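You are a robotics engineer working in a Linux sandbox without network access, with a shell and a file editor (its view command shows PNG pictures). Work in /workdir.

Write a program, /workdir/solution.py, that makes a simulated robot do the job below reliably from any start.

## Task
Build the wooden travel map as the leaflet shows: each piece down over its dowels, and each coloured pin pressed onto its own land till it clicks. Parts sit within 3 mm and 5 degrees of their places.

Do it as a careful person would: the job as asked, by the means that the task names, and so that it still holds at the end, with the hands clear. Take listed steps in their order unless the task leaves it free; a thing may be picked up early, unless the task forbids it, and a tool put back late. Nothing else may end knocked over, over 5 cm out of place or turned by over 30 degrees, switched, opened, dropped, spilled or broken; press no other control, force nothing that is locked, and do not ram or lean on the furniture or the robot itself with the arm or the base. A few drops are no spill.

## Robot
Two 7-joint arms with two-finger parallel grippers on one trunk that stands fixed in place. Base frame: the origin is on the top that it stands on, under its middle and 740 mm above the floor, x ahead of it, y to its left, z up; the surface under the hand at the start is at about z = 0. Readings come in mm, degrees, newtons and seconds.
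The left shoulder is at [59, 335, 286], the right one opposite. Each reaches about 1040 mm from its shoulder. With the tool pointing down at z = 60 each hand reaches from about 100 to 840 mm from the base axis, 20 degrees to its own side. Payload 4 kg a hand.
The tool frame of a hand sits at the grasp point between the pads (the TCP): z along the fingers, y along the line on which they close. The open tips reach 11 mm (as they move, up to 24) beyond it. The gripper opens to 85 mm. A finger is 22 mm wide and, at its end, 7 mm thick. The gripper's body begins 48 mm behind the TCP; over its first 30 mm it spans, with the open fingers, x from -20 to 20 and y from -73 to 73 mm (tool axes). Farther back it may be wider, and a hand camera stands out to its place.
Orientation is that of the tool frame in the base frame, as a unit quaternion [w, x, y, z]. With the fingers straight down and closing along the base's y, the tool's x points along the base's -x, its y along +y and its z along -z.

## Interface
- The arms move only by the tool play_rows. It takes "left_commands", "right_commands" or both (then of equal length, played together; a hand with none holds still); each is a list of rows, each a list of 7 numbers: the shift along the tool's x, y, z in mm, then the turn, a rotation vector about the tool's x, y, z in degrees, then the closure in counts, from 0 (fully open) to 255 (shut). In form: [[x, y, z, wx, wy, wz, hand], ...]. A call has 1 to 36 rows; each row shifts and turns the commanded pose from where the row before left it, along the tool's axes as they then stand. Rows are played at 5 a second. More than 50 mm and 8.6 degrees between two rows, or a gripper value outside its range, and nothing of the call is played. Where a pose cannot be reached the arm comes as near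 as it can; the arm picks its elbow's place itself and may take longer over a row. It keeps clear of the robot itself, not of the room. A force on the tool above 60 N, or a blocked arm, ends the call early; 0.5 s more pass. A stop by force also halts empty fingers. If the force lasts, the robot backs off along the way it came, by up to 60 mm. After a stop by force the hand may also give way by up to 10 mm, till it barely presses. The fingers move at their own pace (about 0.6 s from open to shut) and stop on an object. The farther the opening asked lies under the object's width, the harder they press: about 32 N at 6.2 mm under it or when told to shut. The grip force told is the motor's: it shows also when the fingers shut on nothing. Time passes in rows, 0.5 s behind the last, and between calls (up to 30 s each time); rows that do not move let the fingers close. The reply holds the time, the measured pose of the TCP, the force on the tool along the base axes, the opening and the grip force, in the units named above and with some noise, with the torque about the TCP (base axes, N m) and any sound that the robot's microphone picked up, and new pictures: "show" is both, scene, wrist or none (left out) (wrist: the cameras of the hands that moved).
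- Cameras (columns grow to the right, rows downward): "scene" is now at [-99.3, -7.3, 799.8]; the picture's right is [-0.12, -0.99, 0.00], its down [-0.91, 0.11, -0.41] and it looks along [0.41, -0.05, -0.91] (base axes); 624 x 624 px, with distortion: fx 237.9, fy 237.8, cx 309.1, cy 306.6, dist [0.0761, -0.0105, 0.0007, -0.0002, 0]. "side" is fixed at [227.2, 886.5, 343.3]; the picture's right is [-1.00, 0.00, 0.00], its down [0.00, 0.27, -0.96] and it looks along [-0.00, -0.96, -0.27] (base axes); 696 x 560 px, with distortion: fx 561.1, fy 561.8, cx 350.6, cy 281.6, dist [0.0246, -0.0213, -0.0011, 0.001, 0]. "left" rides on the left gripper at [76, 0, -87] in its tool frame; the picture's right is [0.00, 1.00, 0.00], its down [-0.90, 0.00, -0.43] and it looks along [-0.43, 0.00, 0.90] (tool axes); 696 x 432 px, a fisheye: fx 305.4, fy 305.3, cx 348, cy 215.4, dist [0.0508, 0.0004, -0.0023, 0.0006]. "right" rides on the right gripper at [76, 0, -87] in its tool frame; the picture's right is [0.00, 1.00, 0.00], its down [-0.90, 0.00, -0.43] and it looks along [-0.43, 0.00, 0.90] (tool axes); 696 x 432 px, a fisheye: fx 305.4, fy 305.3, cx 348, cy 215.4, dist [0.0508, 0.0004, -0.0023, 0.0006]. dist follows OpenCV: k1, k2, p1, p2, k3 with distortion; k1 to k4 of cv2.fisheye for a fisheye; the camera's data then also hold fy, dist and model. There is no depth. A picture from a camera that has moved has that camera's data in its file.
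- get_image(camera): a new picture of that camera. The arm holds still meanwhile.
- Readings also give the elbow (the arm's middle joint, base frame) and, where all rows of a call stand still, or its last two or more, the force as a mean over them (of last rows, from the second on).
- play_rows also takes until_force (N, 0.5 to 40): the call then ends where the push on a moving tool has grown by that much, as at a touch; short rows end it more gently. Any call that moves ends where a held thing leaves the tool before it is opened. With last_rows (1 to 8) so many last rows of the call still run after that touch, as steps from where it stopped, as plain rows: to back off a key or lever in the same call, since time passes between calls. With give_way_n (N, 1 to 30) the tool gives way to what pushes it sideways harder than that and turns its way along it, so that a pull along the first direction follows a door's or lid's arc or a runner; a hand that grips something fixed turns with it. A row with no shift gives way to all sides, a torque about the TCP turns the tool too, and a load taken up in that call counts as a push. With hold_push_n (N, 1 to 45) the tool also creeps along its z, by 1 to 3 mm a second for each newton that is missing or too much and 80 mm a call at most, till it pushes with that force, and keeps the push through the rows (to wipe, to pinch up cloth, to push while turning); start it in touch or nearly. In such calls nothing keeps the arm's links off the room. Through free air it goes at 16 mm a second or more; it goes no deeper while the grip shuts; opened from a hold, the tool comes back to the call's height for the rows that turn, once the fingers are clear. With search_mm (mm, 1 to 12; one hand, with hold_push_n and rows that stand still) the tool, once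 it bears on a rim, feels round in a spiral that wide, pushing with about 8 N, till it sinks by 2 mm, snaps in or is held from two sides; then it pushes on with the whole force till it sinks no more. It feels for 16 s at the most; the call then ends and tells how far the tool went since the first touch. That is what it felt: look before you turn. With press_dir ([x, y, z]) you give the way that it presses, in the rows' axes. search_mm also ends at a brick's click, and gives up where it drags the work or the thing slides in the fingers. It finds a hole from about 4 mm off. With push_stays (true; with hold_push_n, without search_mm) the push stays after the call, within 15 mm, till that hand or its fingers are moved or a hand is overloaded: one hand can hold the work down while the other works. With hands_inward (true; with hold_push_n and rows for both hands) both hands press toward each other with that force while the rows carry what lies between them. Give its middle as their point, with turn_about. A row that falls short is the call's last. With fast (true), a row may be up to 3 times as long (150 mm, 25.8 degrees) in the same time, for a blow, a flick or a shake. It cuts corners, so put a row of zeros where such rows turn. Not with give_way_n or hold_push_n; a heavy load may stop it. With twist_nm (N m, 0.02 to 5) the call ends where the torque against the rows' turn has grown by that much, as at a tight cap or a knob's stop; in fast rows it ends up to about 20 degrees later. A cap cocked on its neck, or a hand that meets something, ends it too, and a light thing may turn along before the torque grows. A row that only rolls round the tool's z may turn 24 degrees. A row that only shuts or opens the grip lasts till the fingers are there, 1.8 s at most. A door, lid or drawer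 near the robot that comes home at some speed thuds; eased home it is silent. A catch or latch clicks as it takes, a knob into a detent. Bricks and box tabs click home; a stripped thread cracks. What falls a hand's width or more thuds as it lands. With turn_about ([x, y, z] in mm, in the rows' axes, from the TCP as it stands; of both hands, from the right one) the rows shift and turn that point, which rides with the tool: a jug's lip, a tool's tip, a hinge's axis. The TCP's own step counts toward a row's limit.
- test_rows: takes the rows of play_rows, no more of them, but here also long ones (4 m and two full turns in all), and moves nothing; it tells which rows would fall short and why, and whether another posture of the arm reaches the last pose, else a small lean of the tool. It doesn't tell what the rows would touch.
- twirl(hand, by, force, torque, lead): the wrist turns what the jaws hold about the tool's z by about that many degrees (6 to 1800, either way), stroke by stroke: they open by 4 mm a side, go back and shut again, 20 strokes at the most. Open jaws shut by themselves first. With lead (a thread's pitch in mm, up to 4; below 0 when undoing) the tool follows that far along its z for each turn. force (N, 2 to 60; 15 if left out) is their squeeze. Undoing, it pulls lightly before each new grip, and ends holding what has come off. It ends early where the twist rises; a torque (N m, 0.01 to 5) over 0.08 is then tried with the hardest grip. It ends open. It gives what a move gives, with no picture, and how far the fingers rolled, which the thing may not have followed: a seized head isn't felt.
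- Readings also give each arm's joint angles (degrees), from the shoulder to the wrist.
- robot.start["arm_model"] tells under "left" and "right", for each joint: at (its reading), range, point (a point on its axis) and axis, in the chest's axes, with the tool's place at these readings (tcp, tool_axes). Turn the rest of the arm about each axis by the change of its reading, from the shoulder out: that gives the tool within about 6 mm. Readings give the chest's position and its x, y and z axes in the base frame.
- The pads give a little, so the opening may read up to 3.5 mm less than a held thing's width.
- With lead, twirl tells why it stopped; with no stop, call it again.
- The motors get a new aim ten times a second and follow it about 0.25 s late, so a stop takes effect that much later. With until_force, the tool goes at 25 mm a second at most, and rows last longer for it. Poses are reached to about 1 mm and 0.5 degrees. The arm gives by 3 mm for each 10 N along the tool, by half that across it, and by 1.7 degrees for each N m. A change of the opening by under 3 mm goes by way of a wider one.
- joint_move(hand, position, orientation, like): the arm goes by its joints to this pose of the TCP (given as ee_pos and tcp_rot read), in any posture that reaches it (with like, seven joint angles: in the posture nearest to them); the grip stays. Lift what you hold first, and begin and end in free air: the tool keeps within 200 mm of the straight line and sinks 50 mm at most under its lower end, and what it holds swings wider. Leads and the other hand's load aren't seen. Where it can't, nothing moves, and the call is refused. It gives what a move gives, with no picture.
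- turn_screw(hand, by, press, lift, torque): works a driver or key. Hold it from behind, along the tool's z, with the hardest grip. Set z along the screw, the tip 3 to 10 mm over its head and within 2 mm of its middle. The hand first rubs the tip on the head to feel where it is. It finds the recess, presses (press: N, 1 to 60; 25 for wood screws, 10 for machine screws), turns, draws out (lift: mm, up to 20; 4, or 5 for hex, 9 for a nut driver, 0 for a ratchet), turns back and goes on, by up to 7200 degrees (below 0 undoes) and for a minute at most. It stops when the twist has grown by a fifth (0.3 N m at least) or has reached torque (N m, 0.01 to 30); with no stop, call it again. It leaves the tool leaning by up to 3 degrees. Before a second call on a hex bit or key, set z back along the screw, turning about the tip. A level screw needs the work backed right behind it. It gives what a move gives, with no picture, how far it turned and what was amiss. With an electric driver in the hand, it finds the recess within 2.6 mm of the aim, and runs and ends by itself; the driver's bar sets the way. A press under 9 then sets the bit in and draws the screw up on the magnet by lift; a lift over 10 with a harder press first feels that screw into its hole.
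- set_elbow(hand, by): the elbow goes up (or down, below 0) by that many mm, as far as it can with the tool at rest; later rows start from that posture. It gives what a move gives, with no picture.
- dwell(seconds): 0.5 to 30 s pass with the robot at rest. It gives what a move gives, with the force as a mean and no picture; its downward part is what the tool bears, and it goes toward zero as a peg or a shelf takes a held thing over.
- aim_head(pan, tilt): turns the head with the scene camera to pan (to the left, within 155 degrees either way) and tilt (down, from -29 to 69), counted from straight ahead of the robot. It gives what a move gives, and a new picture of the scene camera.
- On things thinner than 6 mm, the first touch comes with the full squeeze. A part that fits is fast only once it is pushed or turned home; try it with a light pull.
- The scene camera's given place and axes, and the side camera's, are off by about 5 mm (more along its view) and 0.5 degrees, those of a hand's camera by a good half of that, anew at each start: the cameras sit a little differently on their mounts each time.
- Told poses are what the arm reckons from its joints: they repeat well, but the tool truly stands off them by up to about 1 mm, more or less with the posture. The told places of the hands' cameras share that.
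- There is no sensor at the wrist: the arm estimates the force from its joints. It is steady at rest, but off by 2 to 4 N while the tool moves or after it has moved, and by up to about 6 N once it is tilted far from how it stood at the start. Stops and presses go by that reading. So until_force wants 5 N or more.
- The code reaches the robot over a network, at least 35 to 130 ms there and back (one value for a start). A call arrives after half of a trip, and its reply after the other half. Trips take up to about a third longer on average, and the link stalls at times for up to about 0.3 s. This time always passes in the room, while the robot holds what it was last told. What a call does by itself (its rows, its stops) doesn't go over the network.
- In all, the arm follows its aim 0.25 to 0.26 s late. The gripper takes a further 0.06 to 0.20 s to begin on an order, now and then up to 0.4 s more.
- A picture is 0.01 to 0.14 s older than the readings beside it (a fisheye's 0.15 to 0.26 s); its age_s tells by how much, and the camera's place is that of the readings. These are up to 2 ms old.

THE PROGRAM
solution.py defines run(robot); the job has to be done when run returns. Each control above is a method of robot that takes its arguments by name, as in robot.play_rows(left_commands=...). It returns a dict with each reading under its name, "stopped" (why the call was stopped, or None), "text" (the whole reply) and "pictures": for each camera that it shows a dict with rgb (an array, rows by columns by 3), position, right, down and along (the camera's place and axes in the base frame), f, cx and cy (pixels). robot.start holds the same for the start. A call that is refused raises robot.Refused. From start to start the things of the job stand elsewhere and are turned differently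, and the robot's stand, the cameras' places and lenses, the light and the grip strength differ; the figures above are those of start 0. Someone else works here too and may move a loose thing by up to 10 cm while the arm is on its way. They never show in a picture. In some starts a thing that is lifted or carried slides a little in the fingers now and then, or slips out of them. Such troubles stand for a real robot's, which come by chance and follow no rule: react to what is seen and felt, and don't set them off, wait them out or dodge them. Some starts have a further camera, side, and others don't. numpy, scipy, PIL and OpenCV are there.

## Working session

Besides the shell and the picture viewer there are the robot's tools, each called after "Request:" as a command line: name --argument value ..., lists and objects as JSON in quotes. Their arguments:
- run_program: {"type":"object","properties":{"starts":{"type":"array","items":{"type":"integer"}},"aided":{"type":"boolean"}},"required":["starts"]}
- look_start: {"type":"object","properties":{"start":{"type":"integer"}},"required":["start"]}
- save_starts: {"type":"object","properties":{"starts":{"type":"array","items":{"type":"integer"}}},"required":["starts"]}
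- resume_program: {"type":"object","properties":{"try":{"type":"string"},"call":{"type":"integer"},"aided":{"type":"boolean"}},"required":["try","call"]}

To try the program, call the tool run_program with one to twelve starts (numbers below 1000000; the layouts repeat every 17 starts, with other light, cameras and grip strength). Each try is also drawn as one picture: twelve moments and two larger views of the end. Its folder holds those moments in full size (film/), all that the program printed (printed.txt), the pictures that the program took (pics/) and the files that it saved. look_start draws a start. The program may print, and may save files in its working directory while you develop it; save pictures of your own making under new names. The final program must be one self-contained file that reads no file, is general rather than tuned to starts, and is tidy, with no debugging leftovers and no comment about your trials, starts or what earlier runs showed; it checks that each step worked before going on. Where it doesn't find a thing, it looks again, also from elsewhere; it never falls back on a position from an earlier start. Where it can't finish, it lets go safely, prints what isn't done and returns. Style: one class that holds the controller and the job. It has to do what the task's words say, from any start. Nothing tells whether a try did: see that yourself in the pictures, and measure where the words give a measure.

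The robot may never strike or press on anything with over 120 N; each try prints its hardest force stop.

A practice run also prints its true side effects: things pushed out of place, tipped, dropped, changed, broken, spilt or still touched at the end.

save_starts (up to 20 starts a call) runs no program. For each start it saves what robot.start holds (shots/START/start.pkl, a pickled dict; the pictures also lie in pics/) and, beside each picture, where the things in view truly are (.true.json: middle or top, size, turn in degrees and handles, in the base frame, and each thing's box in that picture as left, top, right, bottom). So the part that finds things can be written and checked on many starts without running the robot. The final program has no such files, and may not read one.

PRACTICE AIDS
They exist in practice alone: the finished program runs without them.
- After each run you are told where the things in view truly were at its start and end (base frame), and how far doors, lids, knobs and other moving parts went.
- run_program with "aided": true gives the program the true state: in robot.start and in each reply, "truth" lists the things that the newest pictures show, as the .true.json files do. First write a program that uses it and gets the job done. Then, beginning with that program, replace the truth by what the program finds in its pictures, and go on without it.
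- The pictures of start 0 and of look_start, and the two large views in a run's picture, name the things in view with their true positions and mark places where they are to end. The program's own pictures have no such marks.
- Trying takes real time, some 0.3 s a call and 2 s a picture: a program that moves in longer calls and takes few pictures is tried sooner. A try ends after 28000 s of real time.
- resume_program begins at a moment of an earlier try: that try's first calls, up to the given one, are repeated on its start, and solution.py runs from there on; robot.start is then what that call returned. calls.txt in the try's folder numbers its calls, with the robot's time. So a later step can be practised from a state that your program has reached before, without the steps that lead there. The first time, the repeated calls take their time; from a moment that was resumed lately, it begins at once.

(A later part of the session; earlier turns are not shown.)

Request:
run_program --starts '[0]' --aided true

```text
start 0: the program ran to its end; ended at 115 s after 83 calls; force stops 0; side effects: none; picture: runs/003_start0/film.png
truly, at the start (base frame, mm): map board middle [422.0, -15.0, 12.0], turned -90.0 degrees; north america piece middle [248.0, -421.0, 15.0], turned -60.0 degrees; south america piece middle [399.0, -281.0, 15.0], turned -72.0 degrees; greenland piece middle [184.0, -238.0, 15.0], turned -93.0 degrees; europe piece middle [124.0, -62.0, 15.0], turned 37.0 degrees; africa piece middle [315.0, 326.0, 15.0], turned 77.0 degrees; asia piece middle [467.0, 324.0, 15.0], turned -97.0 degrees; australia piece middle [432.0, -405.0, 15.0], turned -79.0 degrees; compass rose middle [615.0, -320.0, 11.0], turned -87.0 degrees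; red map pin middle [168.0, 233.0, 14.0], turned 0.0 degrees; yellow map pin middle [312.0, -271.0, 14.0], turned -6.0 degrees; white map pin middle [206.0, 280.0, 14.0], turned 135.0 degrees; blue map pin middle [246.0, 1.0, 20.0], turned 119.0 degrees; green map pin middle [232.0, 135.0, 14.0], turned -55.0 degrees; orange map pin middle [283.0, -315.0, 14.0], turned -4.0 degrees; purple map pin middle [271.0, -186.0, 20.0], turned -79.0 degrees
truly, at the end (base frame, mm): map board middle [422.0, -15.0, 12.0], turned -90.0 degrees; north america piece middle [248.0, -421.0, 15.0], turned -60.0 degrees; south america piece middle [399.0, -281.0, 15.0], turned -72.0 degrees; greenland piece middle [184.0, -238.0, 15.0], turned -93.0 degrees; europe piece middle [124.0, -62.0, 15.0], turned 37.0 degrees; africa piece middle [315.0, 326.0, 15.0], turned 77.0 degrees; asia piece middle [467.0, 324.0, 15.0], turned -97.0 degrees; australia piece middle [432.0, -405.0, 15.0], turned -79.0 degrees; compass rose middle [615.0, -320.0, 11.0], turned -87.0 degrees; red map pin middle [168.0, 233.0, 14.0], turned 0.0 degrees; yellow map pin middle [312.0, -271.0, 14.0], turned -6.0 degrees; white map pin middle [206.0, 280.0, 14.0], turned 135.0 degrees; blue map pin middle [246.0, 1.0, 20.0], turned 119.0 degrees; green map pin middle [232.0, 135.0, 14.0], turned -55.0 degrees; orange map pin middle [283.0, -315.0, 14.0], turned -4.0 degrees; purple map pin middle [271.0, -186.0, 20.0], turned -79.0 degrees
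85.3 None
go right [ 197.2 -233.2   63. ] -> [316.7, -117.6, 62.1] [-7.2, 59.9, -78.2, 124.9, 69.8, 64.4, 118.7] [0.8, -2.0, 0.2] 85.3 None
go right [137.2 -57.2  63. ] -> [357.5, 64.0, 61.8] [16.7, 66.8, -73.2, 93.7, 66.8, 73.2, 125.1] [2.0, 0.1, -0.1] 85.3 None
go right [ 300 -300  200] -> [370.1, -228.5, 199.6] [-38.7, 37.8, -86.3, 115.2, 41.0, 68.1, 84.0] [0.8, -0.3, 0.0] 85.3 None
go right [ 400 -400  250] -> [403.9, -366.3, 249.2] [-62.1, 42.7, -95.6, 106.3, 42.8, 81.8, 105.7] [0.8, 0.5, 0.5] 85.3 None
go left [450.9 -15.  196.3] -> [450.7, -14.5, 196.1] [15.8, 50.3, -46.1, 64.9, 21.9, 85.9, 124.0] [0.2, -1.1, -0.7] 85.3 None
go left [450.9  80.   96.3] -> [450.8, 80.2, 97.1] [3.8, 51.8, -44.6, 84.7, 26.0, 68.6, 128.3] [0.4, -0.3, 0.0] 85.3 None
go left [ 450.9 -110.    96.3] -> [451.8, -109.5, 96.1] [27.7, 63.3, -42.1, 54.3, 25.2, 81.1, 120.6] [-3.1, -1.4, -0.4] 85.3 None
go left [416.   0.  73.] -> [416.2, 0.7, 73.9] [19.5, 46.1, -37.9, 95.7, 34.8, 50.5, 108.3] [-0.1, -1.3, 0.4] 85.3 None
go left [406. 100.  73.] -> [406.2, 100.7, 73.5] [7.0, 40.2, -39.0, 109.7, 36.3, 43.1, 113.0] [0.0, 1.1, 0.9] 85.3 None
go left [458.   14.2  93. ] -> [458.0, 14.8, 93.9] [9.0, 52.6, -53.8, 89.6, 46.4, 62.3, 165.1] [-0.9, -1.1, 2.2] 85.3 None
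go left [382.   14.2  93. ] -> [408.4, 14.9, 92.8] [8.0, 94.4, -115.6, 97.5, 91.1, 115.9, 175.5] [-0.4, 0.1, 0.7] 85.3 None
go left [440.  -59.7 101.1] -> [488.8, -34.4, 101.3] [16.9, 81.8, -95.7, 63.8, 83.1, 108.5, 168.0] [0.7, -0.6, 0.3] 85.3 None
go left [458.   65.8  93. ] -> [461.3, 89.3, 93.5] [-8.3, 64.7, -78.6, 97.9, 65.7, 76.3, 15.9] [-0.6, 0.3, -0.9] 85.3 None
go left [400 300 200] -> [325.3, 289.8, 200.6] [-45.4, 62.7, -116.4, 124.4, 53.2, 93.5, 73.0] [0.0, -1.3, 1.3] 85.3 None
go left [517.9 324.   71.3] -> [427.7, 352.3, 71.8] [-47.3, 83.3, -96.1, 103.9, 67.3, 97.1, 101.1] [-0.1, 0.2, -0.4] 85.3 None
go left [473. 324.  63.] -> [386.6, 337.0, 64.1] [-48.3, 78.1, -96.2, 126.1, 76.9, 88.0, 81.4] [0.7, 1.1, -0.3] 85.3 None
go left [480.2 319.2  63. ] -> [394.5, 335.1, 63.9] [-45.9, 85.8, -102.9, 124.8, 79.2, 98.2, 159.7] [-0.1, -1.3, 1.0] 85.3 None
go left [365.9 326.   71.3] -> [284.8, 301.4, 71.8] [-47.9, 76.0, -95.3, 131.1, 61.5, 81.6, 78.2] [0.0, -1.7, -0.3] 85.3 None
go left [321. 326.  63.] -> [254.8, 290.0, 66.3] [-42.1, 57.2, -86.1, 144.8, 68.1, 60.1, 64.6] [-0.5, 0.0, 0.3] 85.3 None
go left [328.2 321.2  63. ] -> [263.2, 287.2, 65.4] [-40.6, 70.9, -97.0, 143.7, 69.7, 76.5, 137.7] [0.3, -1.3, 0.3] 85.3 None
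```

```bash
cd /workdir; tail -n +2 runs/003_start0/printed.txt | cut -c1-200 | head -30;  head -c 600 runs/003_start0/printed.txt; python3 -c "
import pickle
for n in ['rb7','rb8','na2','lb6']:
    print(pickle.load(open(f'runs/003_start0/{n}.pkl','rb'))['reading']['text'])
"
```

```text
go left [400 400 250] -> [399.6, 400.2, 251.2] [-57.4, 16.4, -56.7, 106.4, 15.0, 65.1, 175.5] [0.9, -1.8, -0.1] 85.3 None
go right [450.9 -15.  196.3] -> [450.7, -14.8, 195.7] [11.8, 48.5, -47.2, 69.4, 22.2, 84.3, 125.1] [0.6, -0.5, 0.9] 85.3 None
go right [ 450.9 -110.    96.3] -> [451.1, -109.8, 96.7] [0.0, 50.7, -45.2, 87.6, 26.8, 67.7, 129.7] [0.2, -0.2, 0.8] 85.3 None
go right [450.9  80.   96.3] -> [451.5, 79.9, 95.7] [23.9, 61.2, -42.9, 60.6, 25.7, 78.5, 120.6] [2.0, -0.3, -0.1] 85.3 None
go right [416.   0.  73.] -> [415.8, -0.4, 73.3] [19.4, 46.3, -38.4, 95.8, 35.4, 50.6, 107.6] [1.1, 0.3, 0.8] 85.3 None
go right [ 406. -130.   73.] -> [406.3, -130.6, 73.1] [2.5, 39.1, -39.9, 112.7, 37.4, 41.7, 114.8] [0.5, 0.9, -0.3] 85.3 None
go right [406. 100.  73.] -> [406.4, 99.5, 72.5] [31.0, 52.8, -37.9, 80.8, 35.1, 58.4, 103.5] [-0.3, -1.2, -1.0] 85.3 None
go right [458.  -34.2  93. ] -> [458.1, -34.6, 92.9] [6.5, 51.7, -54.2, 92.2, 47.0, 61.3, 165.7] [1.5, -0.8, 0.0] 85.3 None
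go right [382.  -34.2  93. ] -> [408.2, -34.7, 92.6] [3.9, 91.6, -111.8, 100.5, 87.7, 111.7, 175.4] [1.6, -0.7, 0.6] 85.3 None
go right [440.   59.7 101.1] -> [495.3, 33.3, 100.7] [16.6, 79.4, -90.7, 62.5, 79.3, 105.4, 169.7] [0.7, -0.9, 0.7] 85.3 None
go right [458.   -5.8  93. ] -> [489.3, -35.1, 92.9] [-0.2, 66.5, -75.8, 86.5, 65.0, 78.3, 18.8] [1.3, -0.6, 0.7] 85.3 None
go right [420.  -79.7 101.1] -> [428.1, -90.8, 101.2] [-15.9, 58.3, -78.2, 111.6, 66.6, 59.6, -19.4] [1.1, -0.4, 1.2] 85.3 None
go right [452.1 -15.  219. ] -> [480.2, -41.7, 219.2] [-1.7, 72.2, -95.6, 60.4, 51.1, 105.8, 91.6] [0.6, -0.9, 1.2] 85.3 None
go right [ 400 -300  200] -> [333.0, -290.6, 199.8] [-45.9, 61.4, -113.9, 122.9, 53.3, 92.2, 75.5] [0.2, -0.3, -1.0] 85.3 None
go right [ 449.9 -281.    61.3] -> [385.8, -289.5, 61.2] [-41.6, 82.7, -94.6, 112.6, 66.2, 91.0, 88.0] [-0.1, -0.2, 1.3] 85.3 None
go right [ 405. -281.   63.] -> [344.2, -274.4, 63.0] [-37.8, 71.9, -92.6, 132.5, 74.7, 79.8, 65.8] [1.3, -1.5, 0.1] 85.3 None
go right [ 412.2 -276.2   63. ] -> [352.5, -271.8, 62.8] [-36.0, 80.8, -99.8, 131.1, 76.5, 91.2, 143.7] [-0.5, -0.2, -0.4] 85.3 None
go right [ 482.9 -405.    61.3] -> [374.1, -417.2, 60.8] [-60.0, 79.2, -91.0, 112.1, 65.5, 91.5, 108.0] [-0.2, -0.1, 1.4] 85.3 None
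go right [ 438. -405.   63.] -> [332.1, -401.9, 62.7] [-63.7, 73.4, -94.4, 134.1, 75.0, 81.7, 89.7] [2.4, -0.8, -0.3] 85.3 None
go right [ 445.2 -400.2   63. ] -> [340.4, -399.5, 62.9] [-61.1, 82.4, -101.9, 132.8, 76.4, 93.2, 166.5] [0.6, 0.2, 0.5] 85.3 None
go right [ 665.9 -320.    61.3] -> [574.9, -400.9, 60.7] [-37.8, 81.1, -85.8, 69.2, 68.3, 98.4, 127.7] [1.1, -0.1, 1.5] 85.3 None
go right [ 621. -320.   63.] -> [533.3, -385.4, 62.9] [-45.8, 76.5, -87.3, 97.6, 77.1, 85.6, 108.5] [1.4, -1.1, 0.3] 85.3 None
go right [ 628.2 -315.2   63. ] -> [539.7, -383.2, 62.1] [-42.5, 91.9, -106.1, 96.3, 90.3, 106.2, 175.3] [-0.5, -0.8, 0.4] 85.3 None
go right [ 261.2 -416.2   63. ] -> [276.1, -307.1, 62.3] [-44.7, 58.9, -86.7, 145.1, 73.4, 63.1, 133.2] [0.7, -0.7, 0.2] 85.3 None
go right [ 197.2 -233.2   63. ] -> [316.7, -117.6, 62.1] [-7.2, 59.9, -78.2, 124.9, 69.8, 64.4, 118.7] [0.8, -2.0, 0.2] 85.3 None
go right [137.2 -57.2  63. ] -> [357.5, 64.0, 61.8] [16.7, 66.8, -73.2, 93.7, 66.8, 73.2, 125.1] [2.0, 0.1, -0.1] 85.3 None
go right [ 300 -300  200] -> [370.1, -228.5, 199.6] [-38.7, 37.8, -86.3, 115.2, 41.0, 68.1, 84.0] [0.8, -0.3, 0.0] 85.3 None
go right [ 400 -400  250] -> [403.9, -366.3, 249.2] [-62.1, 42.7, -95.6, 106.3, 42.8, 81.8, 105.7] [0.8, 0.5, 0.5] 85.3 None
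go left [450.9 -15.  196.3] -> [450.7, -14.5, 196.1] [15.8, 50.3, -46.1, 64.9, 21.9, 85.9, 124.0] [0.2, -1.1, -0.7] 85.3 None
go left [450.9  80.   96.3] -> [450.8, 80.2, 97.1] [3.8, 51.8, -44.6, 84.7, 26.0, 68.6, 128.3] [0.4, -0.3, 0.0] 85.3 None
[{'name': 'map board', 'centre': [422.0, -15.0, 12.0], 'size': [400.0, 240.0, 23.0], 'yaw': -90.0, 'tilt': 0, 'foot_top_z': [0.0, 23.0]}, {'name': 'north america piece', 'centre': [248.0, -421.0, 15.0], 'size': [124.0, 87.0, 29.0], 'yaw': -60.0, 'tilt': 0, 'foot_top_z': [0.0, 29.0]}, {'name': 'south america piece', 'centre': [399.0, -281.0, 15.0], 'size': [53.0, 98.0, 29.0], 'yaw': -72.0, 'tilt': 0, 'foot_top_z': [0.0, 29.0]}, {'name': 'greenland piece', 'centre': [184.0, -238.0, 15.0], 'size': [67.0, 42.0, 29.0], 'yaw': -93.0, 'tilt': 0, 'foot_top_z': [0.0, 29.0]}, {'name': 'europe piece', 'ctime: 20.5
left_ee_pos: [399.5, 399.8, 251.0]
left_tcp_rot: [0.0, 0.0, 1.0, 0.0]
left_wrist_force: [0.5, -0.2, 0.3]
left_wrist_torque: [0.07, 0.22, 0.07]
left_opening: 85.3
left_grip_force: 0.1
left_joint angles: [-57.0, 16.4, -56.4, 106.3, 15.1, 65.2, 175.2]
left_elbow: [114.7, 429.9, 691.1]
right_ee_pos: [408.2, -34.7, 92.6]
right_tcp_rot: [-0.001, 0.765, -0.644, 0.001]
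right_wrist_force: [1.6, -0.7, 0.6]
right_wrist_torque: [-0.02, 0.2, 0.02]
right_opening: 85.3
right_grip_force: 0.1
right_joint angles: [3.9, 91.6, -111.8, 100.5, 87.7, 111.7, 175.4]
right_elbow: [481.0, -315.0, 279.9]
right hand out of reach, approached as far as the arm can: row 6 (row 6: joint 7 at its end (1 is at the shoulder); short by 7.0 mm and 5.0 degrees)
right joints allow a turn about the tool's z of: [360.0, 0.0]
chest position: [0.1, 0.1, 285.8]
chest axes: [[1.0, 0.0, 0.0], [0.0, 1.0, 0.0], [0.0, 0.0, 1.0]]
head pan, tilt: [-6.9, 65.8]
time: 22.6
left_ee_pos: [399.5, 399.7, 250.9]
left_tcp_rot: [0.0, 0.0, 1.0, 0.0]
left_wrist_force: [1.0, -0.1, 1.4]
left_mean force: [0.75, -0.39, 1.23]
left_wrist_torque: [0.17, 0.24, 0.0]
left_opening: 85.3
left_grip_force: 0.0
left_joint angles: [-57.0, 16.4, -56.4, 106.3, 15.1, 65.2, 175.2]
left_elbow: [114.7, 429.9, 691.1]
right_ee_pos: [495.3, 33.3, 100.7]
right_tcp_rot: [-0.072, -0.569, 0.818, -0.051]
right_wrist_force: [0.7, -0.9, 0.7]
right_mean force: [0.83, -0.91, 0.56]
right_wrist_torque: [0.2, 0.05, -0.04]
right_opening: 85.3
right_grip_force: 0.0
right_joint angles: [16.6, 79.4, -90.7, 62.5, 79.3, 105.4, 169.7]
right_elbow: [459.0, -223.0, 369.1]
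right joints allow a turn about the tool's z of: [360.0, 0.0]
chest position: [0.1, 0.1, 285.8]
chest axes: [[1.0, 0.0, 0.0], [0.0, 1.0, 0.0], [0.0, 0.0, 1.0]]
head pan, tilt: [-6.9, 65.8]
time: 63.9
left_ee_pos: [399.5, 400.0, 250.7]
left_tcp_rot: [0.0, 0.0, 1.0, 0.0]
left_wrist_force: [1.9, -2.0, 1.6]
left_wrist_torque: [0.35, 0.39, 0.04]
left_opening: 85.3
left_grip_force: 0.1
left_joint angles: [-57.0, 16.4, -56.4, 106.4, 15.1, 65.1, 175.3]
left_elbow: [114.7, 429.9, 691.1]
right_ee_pos: [276.1, -307.1, 62.3]
right_tcp_rot: [0.0, -0.412, 0.911, 0.001]
right_wrist_force: [0.7, -0.7, 0.2]
right_wrist_torque: [0.04, 0.23, 0.03]
right_opening: 85.3
right_grip_force: 0.0
right_joint angles: [-44.7, 58.9, -86.7, 145.1, 73.4, 63.1, 133.2]
right_elbow: [305.9, -589.1, 508.0]
right hand out of reach, approached as far as the arm can: row 8 (row 8: joint 4 at its end (1 is at the shoulder); short by 30.0 mm and 0.0 degrees)
right joints allow a turn about the tool's z of: [340.0, -50.0]
chest position: [0.1, 0.1, 285.8]
chest axes: [[1.0, 0.0, 0.0], [0.0, 1.0, 0.0], [0.0, 0.0, 1.0]]
head pan, tilt: [-6.9, 65.8]
time: 90.1
left_ee_pos: [408.4, 14.9, 92.8]
left_tcp_rot: [-0.001, 0.765, 0.644, 0.0]
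left_wrist_force: [-0.4, 0.1, 0.7]
left_wrist_torque: [0.05, 0.1, 0.13]
left_opening: 85.3
left_grip_force: 0.0
left_joint angles: [8.0, 94.4, -115.6, 97.5, 91.1, 115.9, 175.5]
left_elbow: [478.1, 285.9, 259.1]
left hand out of reach, approached as far as the arm can: row 6 (row 6: joint 6, 7 at its end (1 is at the shoulder); short by 7.0 mm and 5.0 degrees)
right_ee_pos: [403.8, -365.7, 249.4]
right_tcp_rot: [0.0, 0.27, 0.963, -0.001]
right_wrist_force: [0.5, 0.9, 0.7]
right_wrist_torque: [-0.08, 0.07, 0.06]
right_opening: 85.3
right_grip_force: 0.1
right_joint angles: [-61.9, 42.4, -95.5, 106.4, 42.8, 81.7, 105.5]
right_elbow: [181.0, -582.0, 601.1]
left joints allow a turn about the tool's z of: [0.0, -350.0]
chest position: [0.1, 0.1, 285.8]
chest axes: [[1.0, 0.0, 0.0], [0.0, 1.0, 0.0], [0.0, 0.0, 1.0]]
head pan, tilt: [-6.9, 65.8]
```

```bash
cd /workdir; cat > dev/vis.py <<'EOF'
import numpy as np, pickle, cv2
from scipy.spatial.transform import Rotation as Rot
from scipy.optimize import least_squares
from scipy import ndimage as ndi
def q2R(q): return Rot.from_quat([q[1],q[2],q[3],q[0]]).as_matrix()
def load(f):
    p=pickle.load(open(f,'rb'))
    R=np.array([p['right'],p['down'],p['along']]).T
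    u,_,v=np.linalg.svd(R); p['R']=u@v; p['p']=np.array(p['position'],float)
    return p
def proj(c,P,R=None,p=None):
    R=c['R'] if R is None else R; p=c['p'] if p is None else p
    Q=(np.asarray(P,float)-p)@R
    d=c['dist']
    if c['model']=='fisheye':
        r=np.hypot(Q[...,0],Q[...,1])+1e-9; t=np.arctan2(r,Q[...,2]); t2=t*t
        s=t*(1+t2*(d[0]+t2*(d[1]+t2*(d[2]+t2*d[3]))))/r
        x,y=Q[...,0]*s,Q[...,1]*s
    else:
        x,y=Q[...,0]/Q[...,2],Q[...,1]/Q[...,2]; r2=x*x+y*y
        k=1+r2*(d[0]+r2*(d[1]+r2*d[4]))
        x,y=x*k+2*d[2]*x*y+d[3]*(r2+2*x*x),y*k+d[2]*(r2+2*y*y)+2*d[3]*x*y
    return np.stack([c['f']*x+c['cx'],c['fy']*y+c['cy']],-1)
def ortho(c,ctr,size,res,z,yaw=-90,R=None,p=None):
    # picture right = local x, up = local y
    w,h=int(size[0]/res),int(size[1]/res)
    u,v=np.meshgrid((np.arange(w)-(w-1)/2)*res,-(np.arange(h)-(h-1)/2)*res)
    a=np.radians(yaw)
    P=np.stack([ctr[0]+np.cos(a)*u-np.sin(a)*v,ctr[1]+np.sin(a)*u+np.cos(a)*v,np.full(u.shape,z)],-1)
    m=proj(c,P,R,p).astype(np.float32)
    return cv2.remap(c['rgb'],m[...,0],m[...,1],cv2.INTER_CUBIC)
EOF
python3 -c "
import sys; sys.path.insert(0,'dev')
from vis import *
c=load('runs/003_start0/rb0.pkl')
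c2=load('runs/003_start0/rb11.pkl')
ims=[ortho(load(f'runs/003_start0/rb{i}.pkl'),(422,-15),(420,260),0.5,14) for i in (0,3,6,10)]
cv2.imwrite('/tmp/a.png',np.vstack([np.hstack(ims[:2]),np.hstack(ims[2:])])[:,:,::-1])
"
```

```text
(no output)
```

View /tmp/a.png

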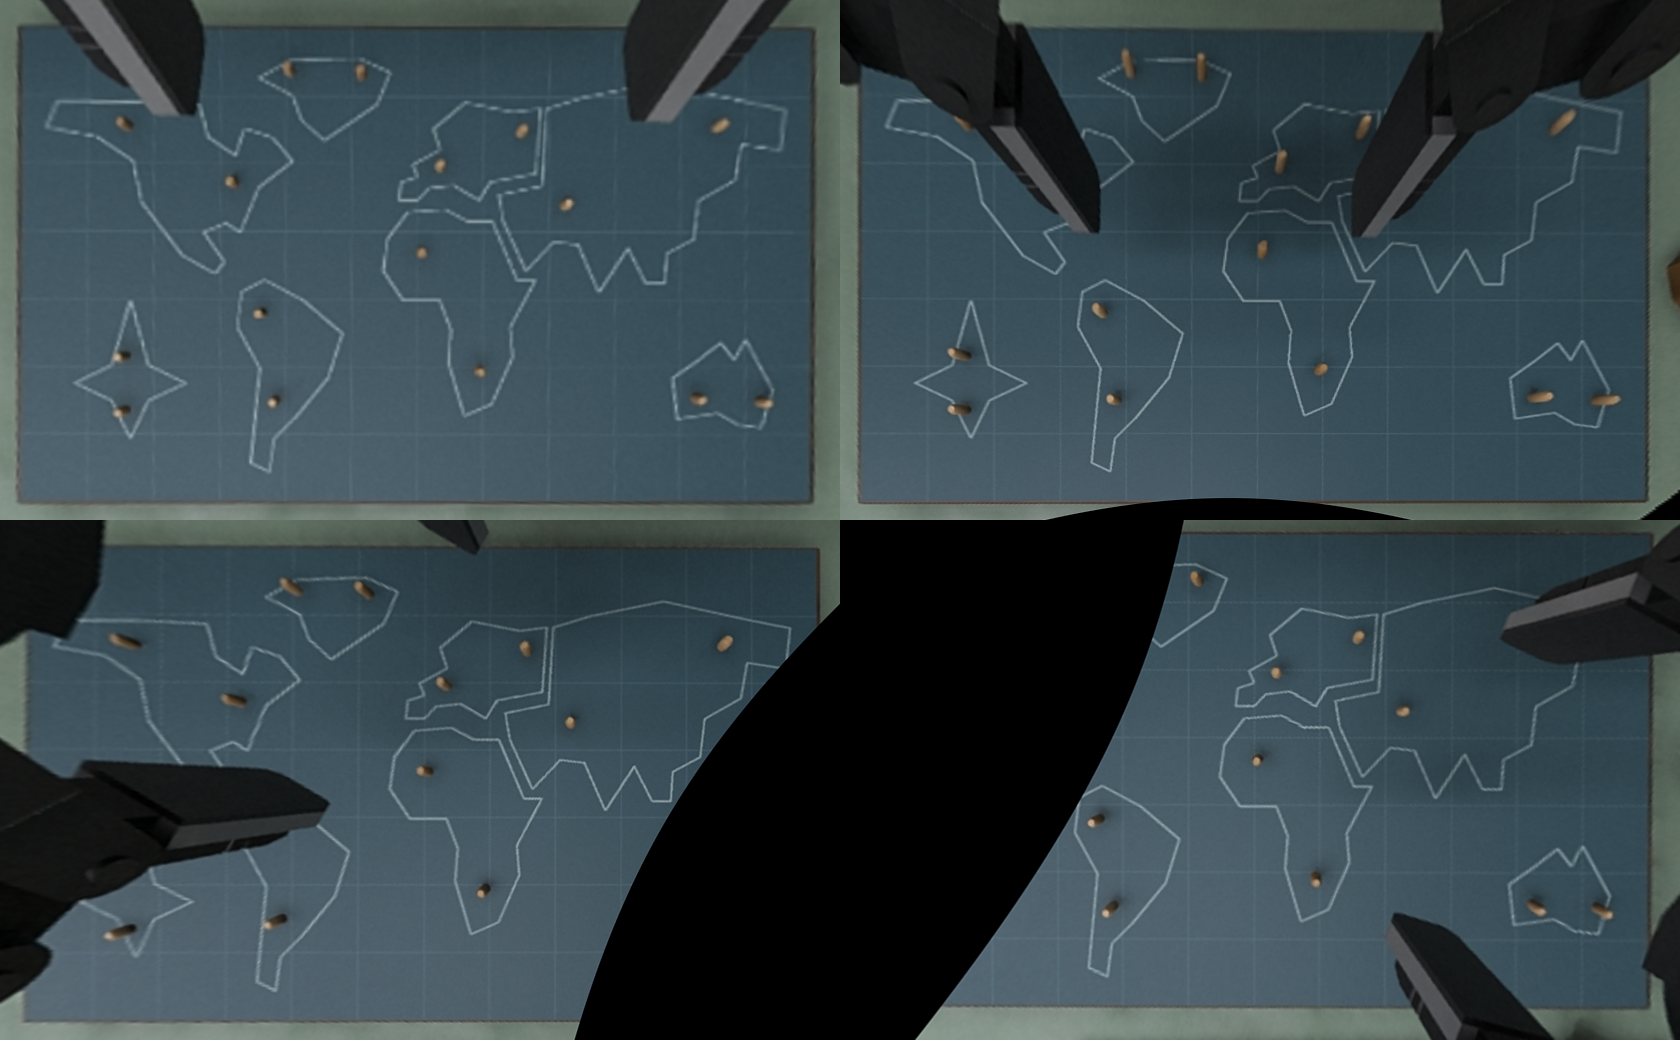

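```bash
cd /workdir; cat > dev/boardba.py <<'EOF'
import sys; sys.path.insert(0,'dev')
from vis import *
from scipy.sparse import lil_matrix
px={
'na':[(56,100),(201,105),(209,138),(236,155),(246,129),(275,137),(293,161),(259,187),(242,231),(226,224),(204,232),(224,263),(216,273),(183,255),(141,202),(133,162),(95,137),(47,127)],
'gr':[(259,77),(290,60),(362,58),(390,73),(378,105),(325,140),(302,121),(294,96)],
'eu':[(466,102),(503,110),(542,108),(537,172),(492,182),(481,200),(455,186),(428,187),(416,200),(399,200),(402,183),(418,177),(413,164),(440,149),(433,128)],
'as':[(547,108),(598,94),(657,83),(722,95),(785,109),(781,150),(742,144),(737,181),(699,201),(695,239),(667,254),(665,283),(646,283),(628,249),(599,291),(579,244),(554,242),(527,270),(505,222),(499,195),(542,185)],
'af':[(408,212),(446,210),(468,221),(493,221),(518,280),(535,281),(511,327),(513,356),(493,403),(465,415),(449,368),(452,331),(441,300),(403,300),(384,270),(388,240)],
'sa':[(241,291),(265,280),(305,301),(343,333),(329,378),(275,438),(270,471),(250,463),(260,368),(238,327)],
'au':[(672,378),(721,343),(734,360),(746,341),(773,390),(761,428),(739,425),(717,412),(677,419)],
'co':[(131,301),(149,365),(186,383),(149,401),(131,438),(113,401),(75,383),(113,365)]}
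names=list(px)
V=np.vstack([(np.array(px[n])-(416,265))*(.5,-.5) for n in names])
E=[];o=0;sl={}
for n in names:
    k=len(px[n]); E+=[(o+i,o+(i+1)%k) for i in range(k)]; sl[n]=slice(o,o+k); o+=k
E=np.array(E)
def samples(V):
    ei=[];t=[]
    for i,(a,b) in enumerate(E):
        L=np.linalg.norm(V[a]-V[b]); n=max(2,int((L-3)/1.5))
        ei+=[i]*n; t+=list(np.linspace(1.5/L,1-1.5/L,n))
    return np.array(ei),np.array(t)
ei,tt=samples(V)
def pts(V,ei,tt): 
    P=V[E[ei,0]]*(1-tt[:,None])+V[E[ei,1]]*tt[:,None]; return np.c_[P,np.zeros(len(P))]
views=[load(f'runs/003_start0/rb{i}.pkl') for i in range(12)]+[load(f'runs/003_start0/lb{i}.pkl') for i in range(9)]
Rb=Rot.from_euler('z',-90,degrees=True).as_matrix(); pb=np.array([422,-15,14.])
def pose(c,x): return Rot.from_rotvec(x[:3]/100).as_matrix()@Rb.T@c['R'], Rb.T@(c['p']-pb)+x[3:]
for c in views:
    g=c['rgb'].astype(np.float32).min(2)*0+c['rgb'][:,:,1]*.6+c['rgb'][:,:,2]*.4
    c['g']=g; c['ridge']=cv2.GaussianBlur(g,(0,0),.7)-cv2.GaussianBlur(g,(0,0),2.5)
    r=c['rgb'].astype(np.float32); c['blue']=cv2.erode(((cv2.GaussianBlur(r[...,2]-r[...,0],(0,0),1))>5).astype(np.uint8),np.ones((5,5)))
def samp(im,uv,order=1): return ndi.map_coordinates(im,[uv[...,1],uv[...,0]],order=order,mode='constant')
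X=np.zeros((len(views),6))
P=pts(V,ei,tt)
for k,c in enumerate(views):
    best=(-1,)
    rd=np.clip(c['ridge'],0,15)*c['blue']
    for dz in (-3,0,3):
      for dx in np.arange(-8,8.1,1):
        for dy in np.arange(-8,8.1,1):
            x=np.array([0,0,0,dx,dy,dz]); s=samp(rd,proj(c,P[::3],*pose(c,x))).sum()
            if s>best[0]: best=(s,x)
    X[k]=best[1]
def measure(c,x,V,w):
    R,p=pose(c,x); P=pts(V,ei,tt); uv=proj(c,P,R,p); d=proj(c,pts(V,ei,tt+.01),R,p)-uv
    d/=np.linalg.norm(d,axis=1)[:,None]; n=np.c_[-d[:,1],d[:,0]]
    s=np.arange(-w,w+.01,.1)
    pr=sum(samp(c['ridge'],uv[:,None]+n[:,None]*s[None,:,None]+d[:,None]*a,3) for a in (-1,0,1))/3
    i=pr.argmax(1); ok=(i>0)&(i<len(s)-1)&(pr.max(1)>4)&(samp(c['blue'],uv,0)>0)
    ok&=(uv[:,0]>8)&(uv[:,0]<688)&(uv[:,1]>5)&(uv[:,1]<427)
    # skip grazing views
    ray=P-p; ok&=-ray[:,2]/np.linalg.norm(ray,axis=1)>.55
    return np.where(ok)[0],(uv+n*s[i][:,None])[ok],n[ok]
V0=V.copy()
for it,w in enumerate([3,2.5,2,1.5,1.5]):
    M=[measure(c,X[k],V,w) for k,c in enumerate(views)]
    def res(z):
        Vv=z[:V.size].reshape(-1,2); Xx=z[V.size:].reshape(-1,6); out=[]
        P=pts(Vv,ei,tt)
        for k,c in enumerate(views):
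            i,uv,n=M[k]; out.append(((proj(c,P[i],*pose(c,Xx[k]))-uv)*n).sum(1))
        out.append((Vv-V0).ravel()*(.03 if it else 3)); out.append(Xx.ravel()*.01)
        return np.concatenate(out)
    z=np.r_[V.ravel(),X.ravel()]
    nr=len(res(z)); S=lil_matrix((nr,len(z))); r=0
    for k in range(len(views)):
        i=M[k][0]; rr=r+np.arange(len(i))
        for e in (0,1):
            for a in (0,1): S[rr,E[ei[i],e]*2+a]=1
        S[r:r+len(i),V.size+6*k:V.size+6*k+6]=1; r+=len(i)
    S[r+np.arange(len(z)),np.arange(len(z))]=1
    from scipy.optimize._numdiff import approx_derivative, group_columns
    g=group_columns(S)
    for _ in range(4):
        f=res(z); J=approx_derivative(res,z,sparsity=(S,g),abs_step=1e-4,method='2-point')
        wt=1/(1+(f/.3)**2); wt[r:]=1
        Jw=J.multiply(wt[:,None]).tocsr()
        z=z-np.linalg.solve((J.T@Jw).toarray(),Jw.T@f)
    V=z[:V.size].reshape(-1,2); X=z[V.size:].reshape(-1,6); f=res(z)[:r]
    print(it,r,np.median(abs(f)),f.std())
np.set_printoptions(precision=2,suppress=True,linewidth=150)
print(X)
pickle.dump(dict(V={n:V[sl[n]] for n in names},poses=[pose(c,x) for c,x in zip(views,X)]),open('dev/board_ba.pkl','wb'))
for n in names: print(n,np.ptp(V[sl[n]],axis=0))
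EOF
time python3 dev/boardba.py
```

```text
0 18209 0.08343475318589735 0.2949127775468313
1 18402 0.06602395842315592 0.14728064441013908
2 18415 0.09119863366098893 0.14362021295404584
3 18416 0.09607242350846132 0.14277413085424695
4 18418 0.09669233495535835 0.1437361685786762
[[ 0.07 -0.25  0.01  1.45  2.39  0.06]
 [-0.08 -0.36 -0.    1.58  2.2  -0.47]
 [-0.18 -0.41  0.06  1.59  4.09 -0.09]
 [-0.04 -0.6  -0.1   1.08  2.55  0.71]
 [-0.01 -0.59 -0.14  1.42  1.39  0.46]
 [-0.09 -0.6  -0.11  0.87  3.5   0.9 ]
 [ 0.48 -0.27 -0.1  -1.5   0.83  0.58]
 [ 0.42  0.34  0.1  -2.48 -0.81  0.47]
 [ 0.41 -0.18 -0.07 -2.12  1.53  0.35]
 [-0.62 -0.02 -0.11  4.67 -0.92  1.29]
 [-0.47  0.32  0.02  4.42 -3.49  0.17]
 [-0.1   0.01  0.16  3.6   2.3  -0.54]
 [ 0.1   0.53 -0.86  0.09 -0.65  1.46]
 [-0.06  0.44 -0.81 -0.44  0.23  1.3 ]
 [-0.01  0.42 -0.84  0.13 -1.52  1.09]
 [ 0.11  0.34 -0.65 -0.88 -1.14  1.18]
 [ 0.02  0.38 -0.63 -1.1  -0.17  1.18]
 [ 0.36  0.18 -0.65 -0.24  0.33  1.19]
 [ 0.19 -0.17 -0.71 -0.44  1.13  1.3 ]
 [ 0.37  0.25 -0.76  0.69  0.28  1.2 ]
 [-0.33  0.31 -0.68  1.02 -0.96  1.03]]
na [122.73  86.65]
gr [65.47 41.16]
eu [70.54 48.85]
as [143.32 105.14]
af [ 76.05 103.3 ]
sa [52.51 95.95]
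au [50.21 43.93]
co [55.08 69.25]
real	0m5.773s
user	0m5.596s
sys	0m0.243s
```

```bash
cd /workdir; cat > dev/he.py <<'EOF'
import sys; sys.path.insert(0,'dev')
from vis import *
np.set_printoptions(precision=2,suppress=True,linewidth=150)
B=pickle.load(open('dev/board_ba.pkl','rb'))
views=[load(f'runs/003_start0/rb{i}.pkl') for i in range(12)]+[load(f'runs/003_start0/lb{i}.pkl') for i in range(9)]
def res(z,full=False):
    out=[]
    for k,(c,(R,p)) in enumerate(zip(views,B['poses'])):
        h=0 if k<12 else 1
        b=z[1+12+6*h:1+12+6*h+6]
        Rb=Rot.from_rotvec(b[:3],degrees=True).as_matrix()@Rot.from_euler('z',-90,degrees=True).as_matrix(); pb=np.array([422,-15,14.])+b[3:]
        e=z[1+6*h:7+6*h]
        Rc=c['R']@Rot.from_rotvec(e[:3],degrees=True).as_matrix(); pc=c['p']+c['R']@e[3:]
        out.append(np.r_[Rot.from_matrix(Rb@R@Rc.T).as_rotvec(degrees=True)*5,Rb@(p*z[0])+pb-pc])
    return np.array(out) if full else np.concatenate(out)
r=least_squares(res,np.r_[1,np.zeros(24)])
print(r.x[0]); print(r.x[1:].reshape(4,6)); f=res(r.x,True); f[:,:3]/=5; print(f)
for c in views[:3]+views[12:14]:
    rd=c['reading']; h='right' if any(c is v for v in views[:3]) else 'left'
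    Rt=q2R(rd[h+'_tcp_rot']); print(Rt.T@(c['p']-rd[h+'_ee_pos']),(Rt.T@c['R']).round(4).ravel().tolist())
EOF
python3 dev/he.py
```

```text
0.9978200352845215
[[ 0.01 -0.12 -0.57 -1.1   4.01 -0.36]
 [-0.06  0.24 -0.08  0.44  0.42 -2.12]
 [-0.05 -0.02  0.51  0.94  0.58  1.65]
 [-0.05 -0.03  0.57  0.72  0.36  1.35]]
[[ 0.04 -0.07 -0.02 -0.57  0.31 -0.02]
 [-0.03  0.02 -0.03  0.12  0.3  -0.25]
 [-0.06  0.08  0.01  0.3  -0.11 -0.03]
 [-0.03 -0.01 -0.01  0.04 -0.   -0.04]
 [-0.03 -0.02 -0.03  0.07 -0.15 -0.18]
 [-0.04  0.03 -0.01  0.11 -0.09  0.06]
 [-0.02  0.01 -0.01 -0.21 -0.05 -0.11]
 [ 0.09  0.1   0.11  0.42 -0.2  -0.21]
 [-0.05  0.   -0.04  0.01  0.21  0.2 ]
 [-0.02 -0.02 -0.01 -0.09  0.03  0.51]
 [ 0.03 -0.    0.01 -0.09 -0.27  0.03]
 [ 0.07 -0.01  0.03 -0.12  0.01  0.06]
 [ 0.03 -0.03 -0.04 -0.07 -0.16  0.02]
 [-0.02  0.06 -0.01 -0.08  0.07 -0.  ]
 [-0.04  0.03 -0.03  0.07 -0.08 -0.05]
 [-0.04 -0.04  0.02  0.04  0.06  0.06]
 [-0.02  0.02  0.03  0.03 -0.04 -0.03]
 [ 0.01 -0.05  0.02 -0.11 -0.16 -0.  ]
 [-0.06  0.03 -0.01  0.18  0.27  0.11]
 [ 0.08 -0.02  0.    0.07 -0.09 -0.01]
 [ 0.04 -0.01  0.01 -0.14  0.12 -0.08]]
[ 76.36  -0.05 -86.86] [0.0015, -0.9023, -0.4312, 1.0, 0.001, 0.0012, -0.0007, -0.4312, 0.9023]
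[ 76.47   0.14 -86.94] [0.0017, -0.903, -0.4296, 1.0, 0.002, -0.0003, 0.0012, -0.4296, 0.903]
[ 76.7    0.35 -86.98] [0.0016, -0.9022, -0.4313, 1.0, 0.001, 0.0017, -0.0011, -0.4313, 0.9022]
[ 75.94  -0.29 -86.45] [0.0017, -0.9024, -0.4308, 1.0, 0.0015, 0.0007, 0.0, -0.4308, 0.9024]
[ 76.01  -0.39 -86.33] [0.0012, -0.9022, -0.4313, 1.0, 0.0011, 0.0006, -0.0001, -0.4313, 0.9022]
```

```bash
cd /workdir; cat > dev/dowels.py <<'EOF'
import sys; sys.path.insert(0,'dev')
from vis import *
np.set_printoptions(precision=2,suppress=True,linewidth=150)
B=pickle.load(open('dev/board_ba.pkl','rb')); S=0.9978
views=[load(f'runs/003_start0/rb{i}.pkl') for i in range(12)]+[load(f'runs/003_start0/lb{i}.pkl') for i in range(9)]
for c,(R,p) in zip(views,B['poses']): c['R']=R; c['p']=p*S
st=np.array([ortho(c,(0,0),(420,260),.25,0,yaw=0) for c in views[:11]+views[12:]])
ok=(st[...,2].astype(int)>45)
med=np.zeros(st.shape[1:],np.uint8)
for k in range(3):
    a=np.sort(np.where(ok,st[...,k],255),axis=0); n=ok.sum(0)//2
    med[...,k]=np.take_along_axis(a,n[None],0)[0]
im=med.copy()
for n,V in B['V'].items():
    for v in V*S: cv2.circle(im,(int(round(v[0]*4+839.5)),int(round(-v[1]*4+519.5))),2,(255,0,0),-1)
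cv2.imwrite('/tmp/a.png',im[:,:,::-1])
g=med.astype(float)
print(g[400:700,30:60].mean(0).T.round()); print(g[400:700,-60:-30].mean(0).T.round()); print(g[30:60,400:1200].mean(1).T.round()); print(g[-60:-30,400:1200].mean(1).T.round())
EOF
python3 dev/dowels.py
```

```text
[[110. 110. 110. 110. 110. 111. 111. 111. 111. 111. 111. 111. 110. 108. 104.  99.  94.  89.  83.  78.  75.  73.  72.  72.  72.  72.  72.  71.  70.
   70.]
 [128. 128. 128. 128. 128. 127. 127. 127. 127. 126. 125. 124. 122. 119. 114. 108. 102.  96.  90.  84.  80.  79.  79.  79.  81.  82.  84.  86.  87.
   87.]
 [114. 114. 114. 114. 114. 114. 114. 114. 114. 114. 113. 112. 111. 108. 104.  99.  94.  89.  83.  79.  77.  77.  78.  80.  83.  86.  89.  91.  93.
   94.]]
[[ 52.  52.  53.  53.  54.  54.  54.  54.  54.  53.  54.  54.  55.  58.  62.  66.  70.  75.  78.  82.  85.  88.  89.  89.  89.  89.  89.  88.  88.
   88.]
 [ 73.  73.  72.  72.  71.  71.  70.  68.  66.  65.  62.  61.  62.  66.  70.  75.  79.  83.  87.  92.  96.  99. 101. 102. 102. 103. 102. 102. 102.
  102.]
 [ 81.  81.  80.  79.  78.  76.  74.  71.  68.  66.  62.  60.  60.  63.  66.  69.  72.  76.  79.  83.  86.  89.  90.  91.  91.  91.  91.  91.  90.
   90.]]
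[[74. 74. 73. 73. 73. 73. 73. 72. 72. 71. 70. 68. 66. 63. 59. 55. 53. 51. 50. 50. 50. 49. 48. 47. 46. 46. 46. 46. 45. 45.]
 [87. 87. 86. 86. 85. 85. 84. 83. 82. 81. 79. 77. 74. 71. 67. 64. 61. 60. 61. 62. 63. 64. 64. 65. 65. 65. 65. 65. 65. 65.]
 [76. 76. 75. 75. 75. 74. 74. 74. 73. 72. 71. 70. 68. 66. 63. 61. 60. 60. 63. 65. 67. 69. 70. 71. 72. 72. 73. 73. 73. 74.]]
[[ 73.  73.  74.  74.  75.  75.  76.  76.  77.  78.  79.  79.  81.  82.  85.  91.  99. 106. 110. 112. 113. 113. 112. 112. 112. 111. 112. 112. 112.
  112.]
 [ 95.  95.  95.  95.  95.  95.  94.  94.  92.  91.  89.  88.  86.  86.  89.  96. 105. 114. 120. 124. 125. 126. 126. 126. 127. 127. 128. 128. 129.
  129.]
 [106. 105. 105. 105. 104. 104. 102. 101.  98.  95.  92.  88.  85.  83.  85.  90.  98. 105. 111. 114. 115. 116. 116. 116. 116. 116. 116. 117. 117.
  118.]]
```

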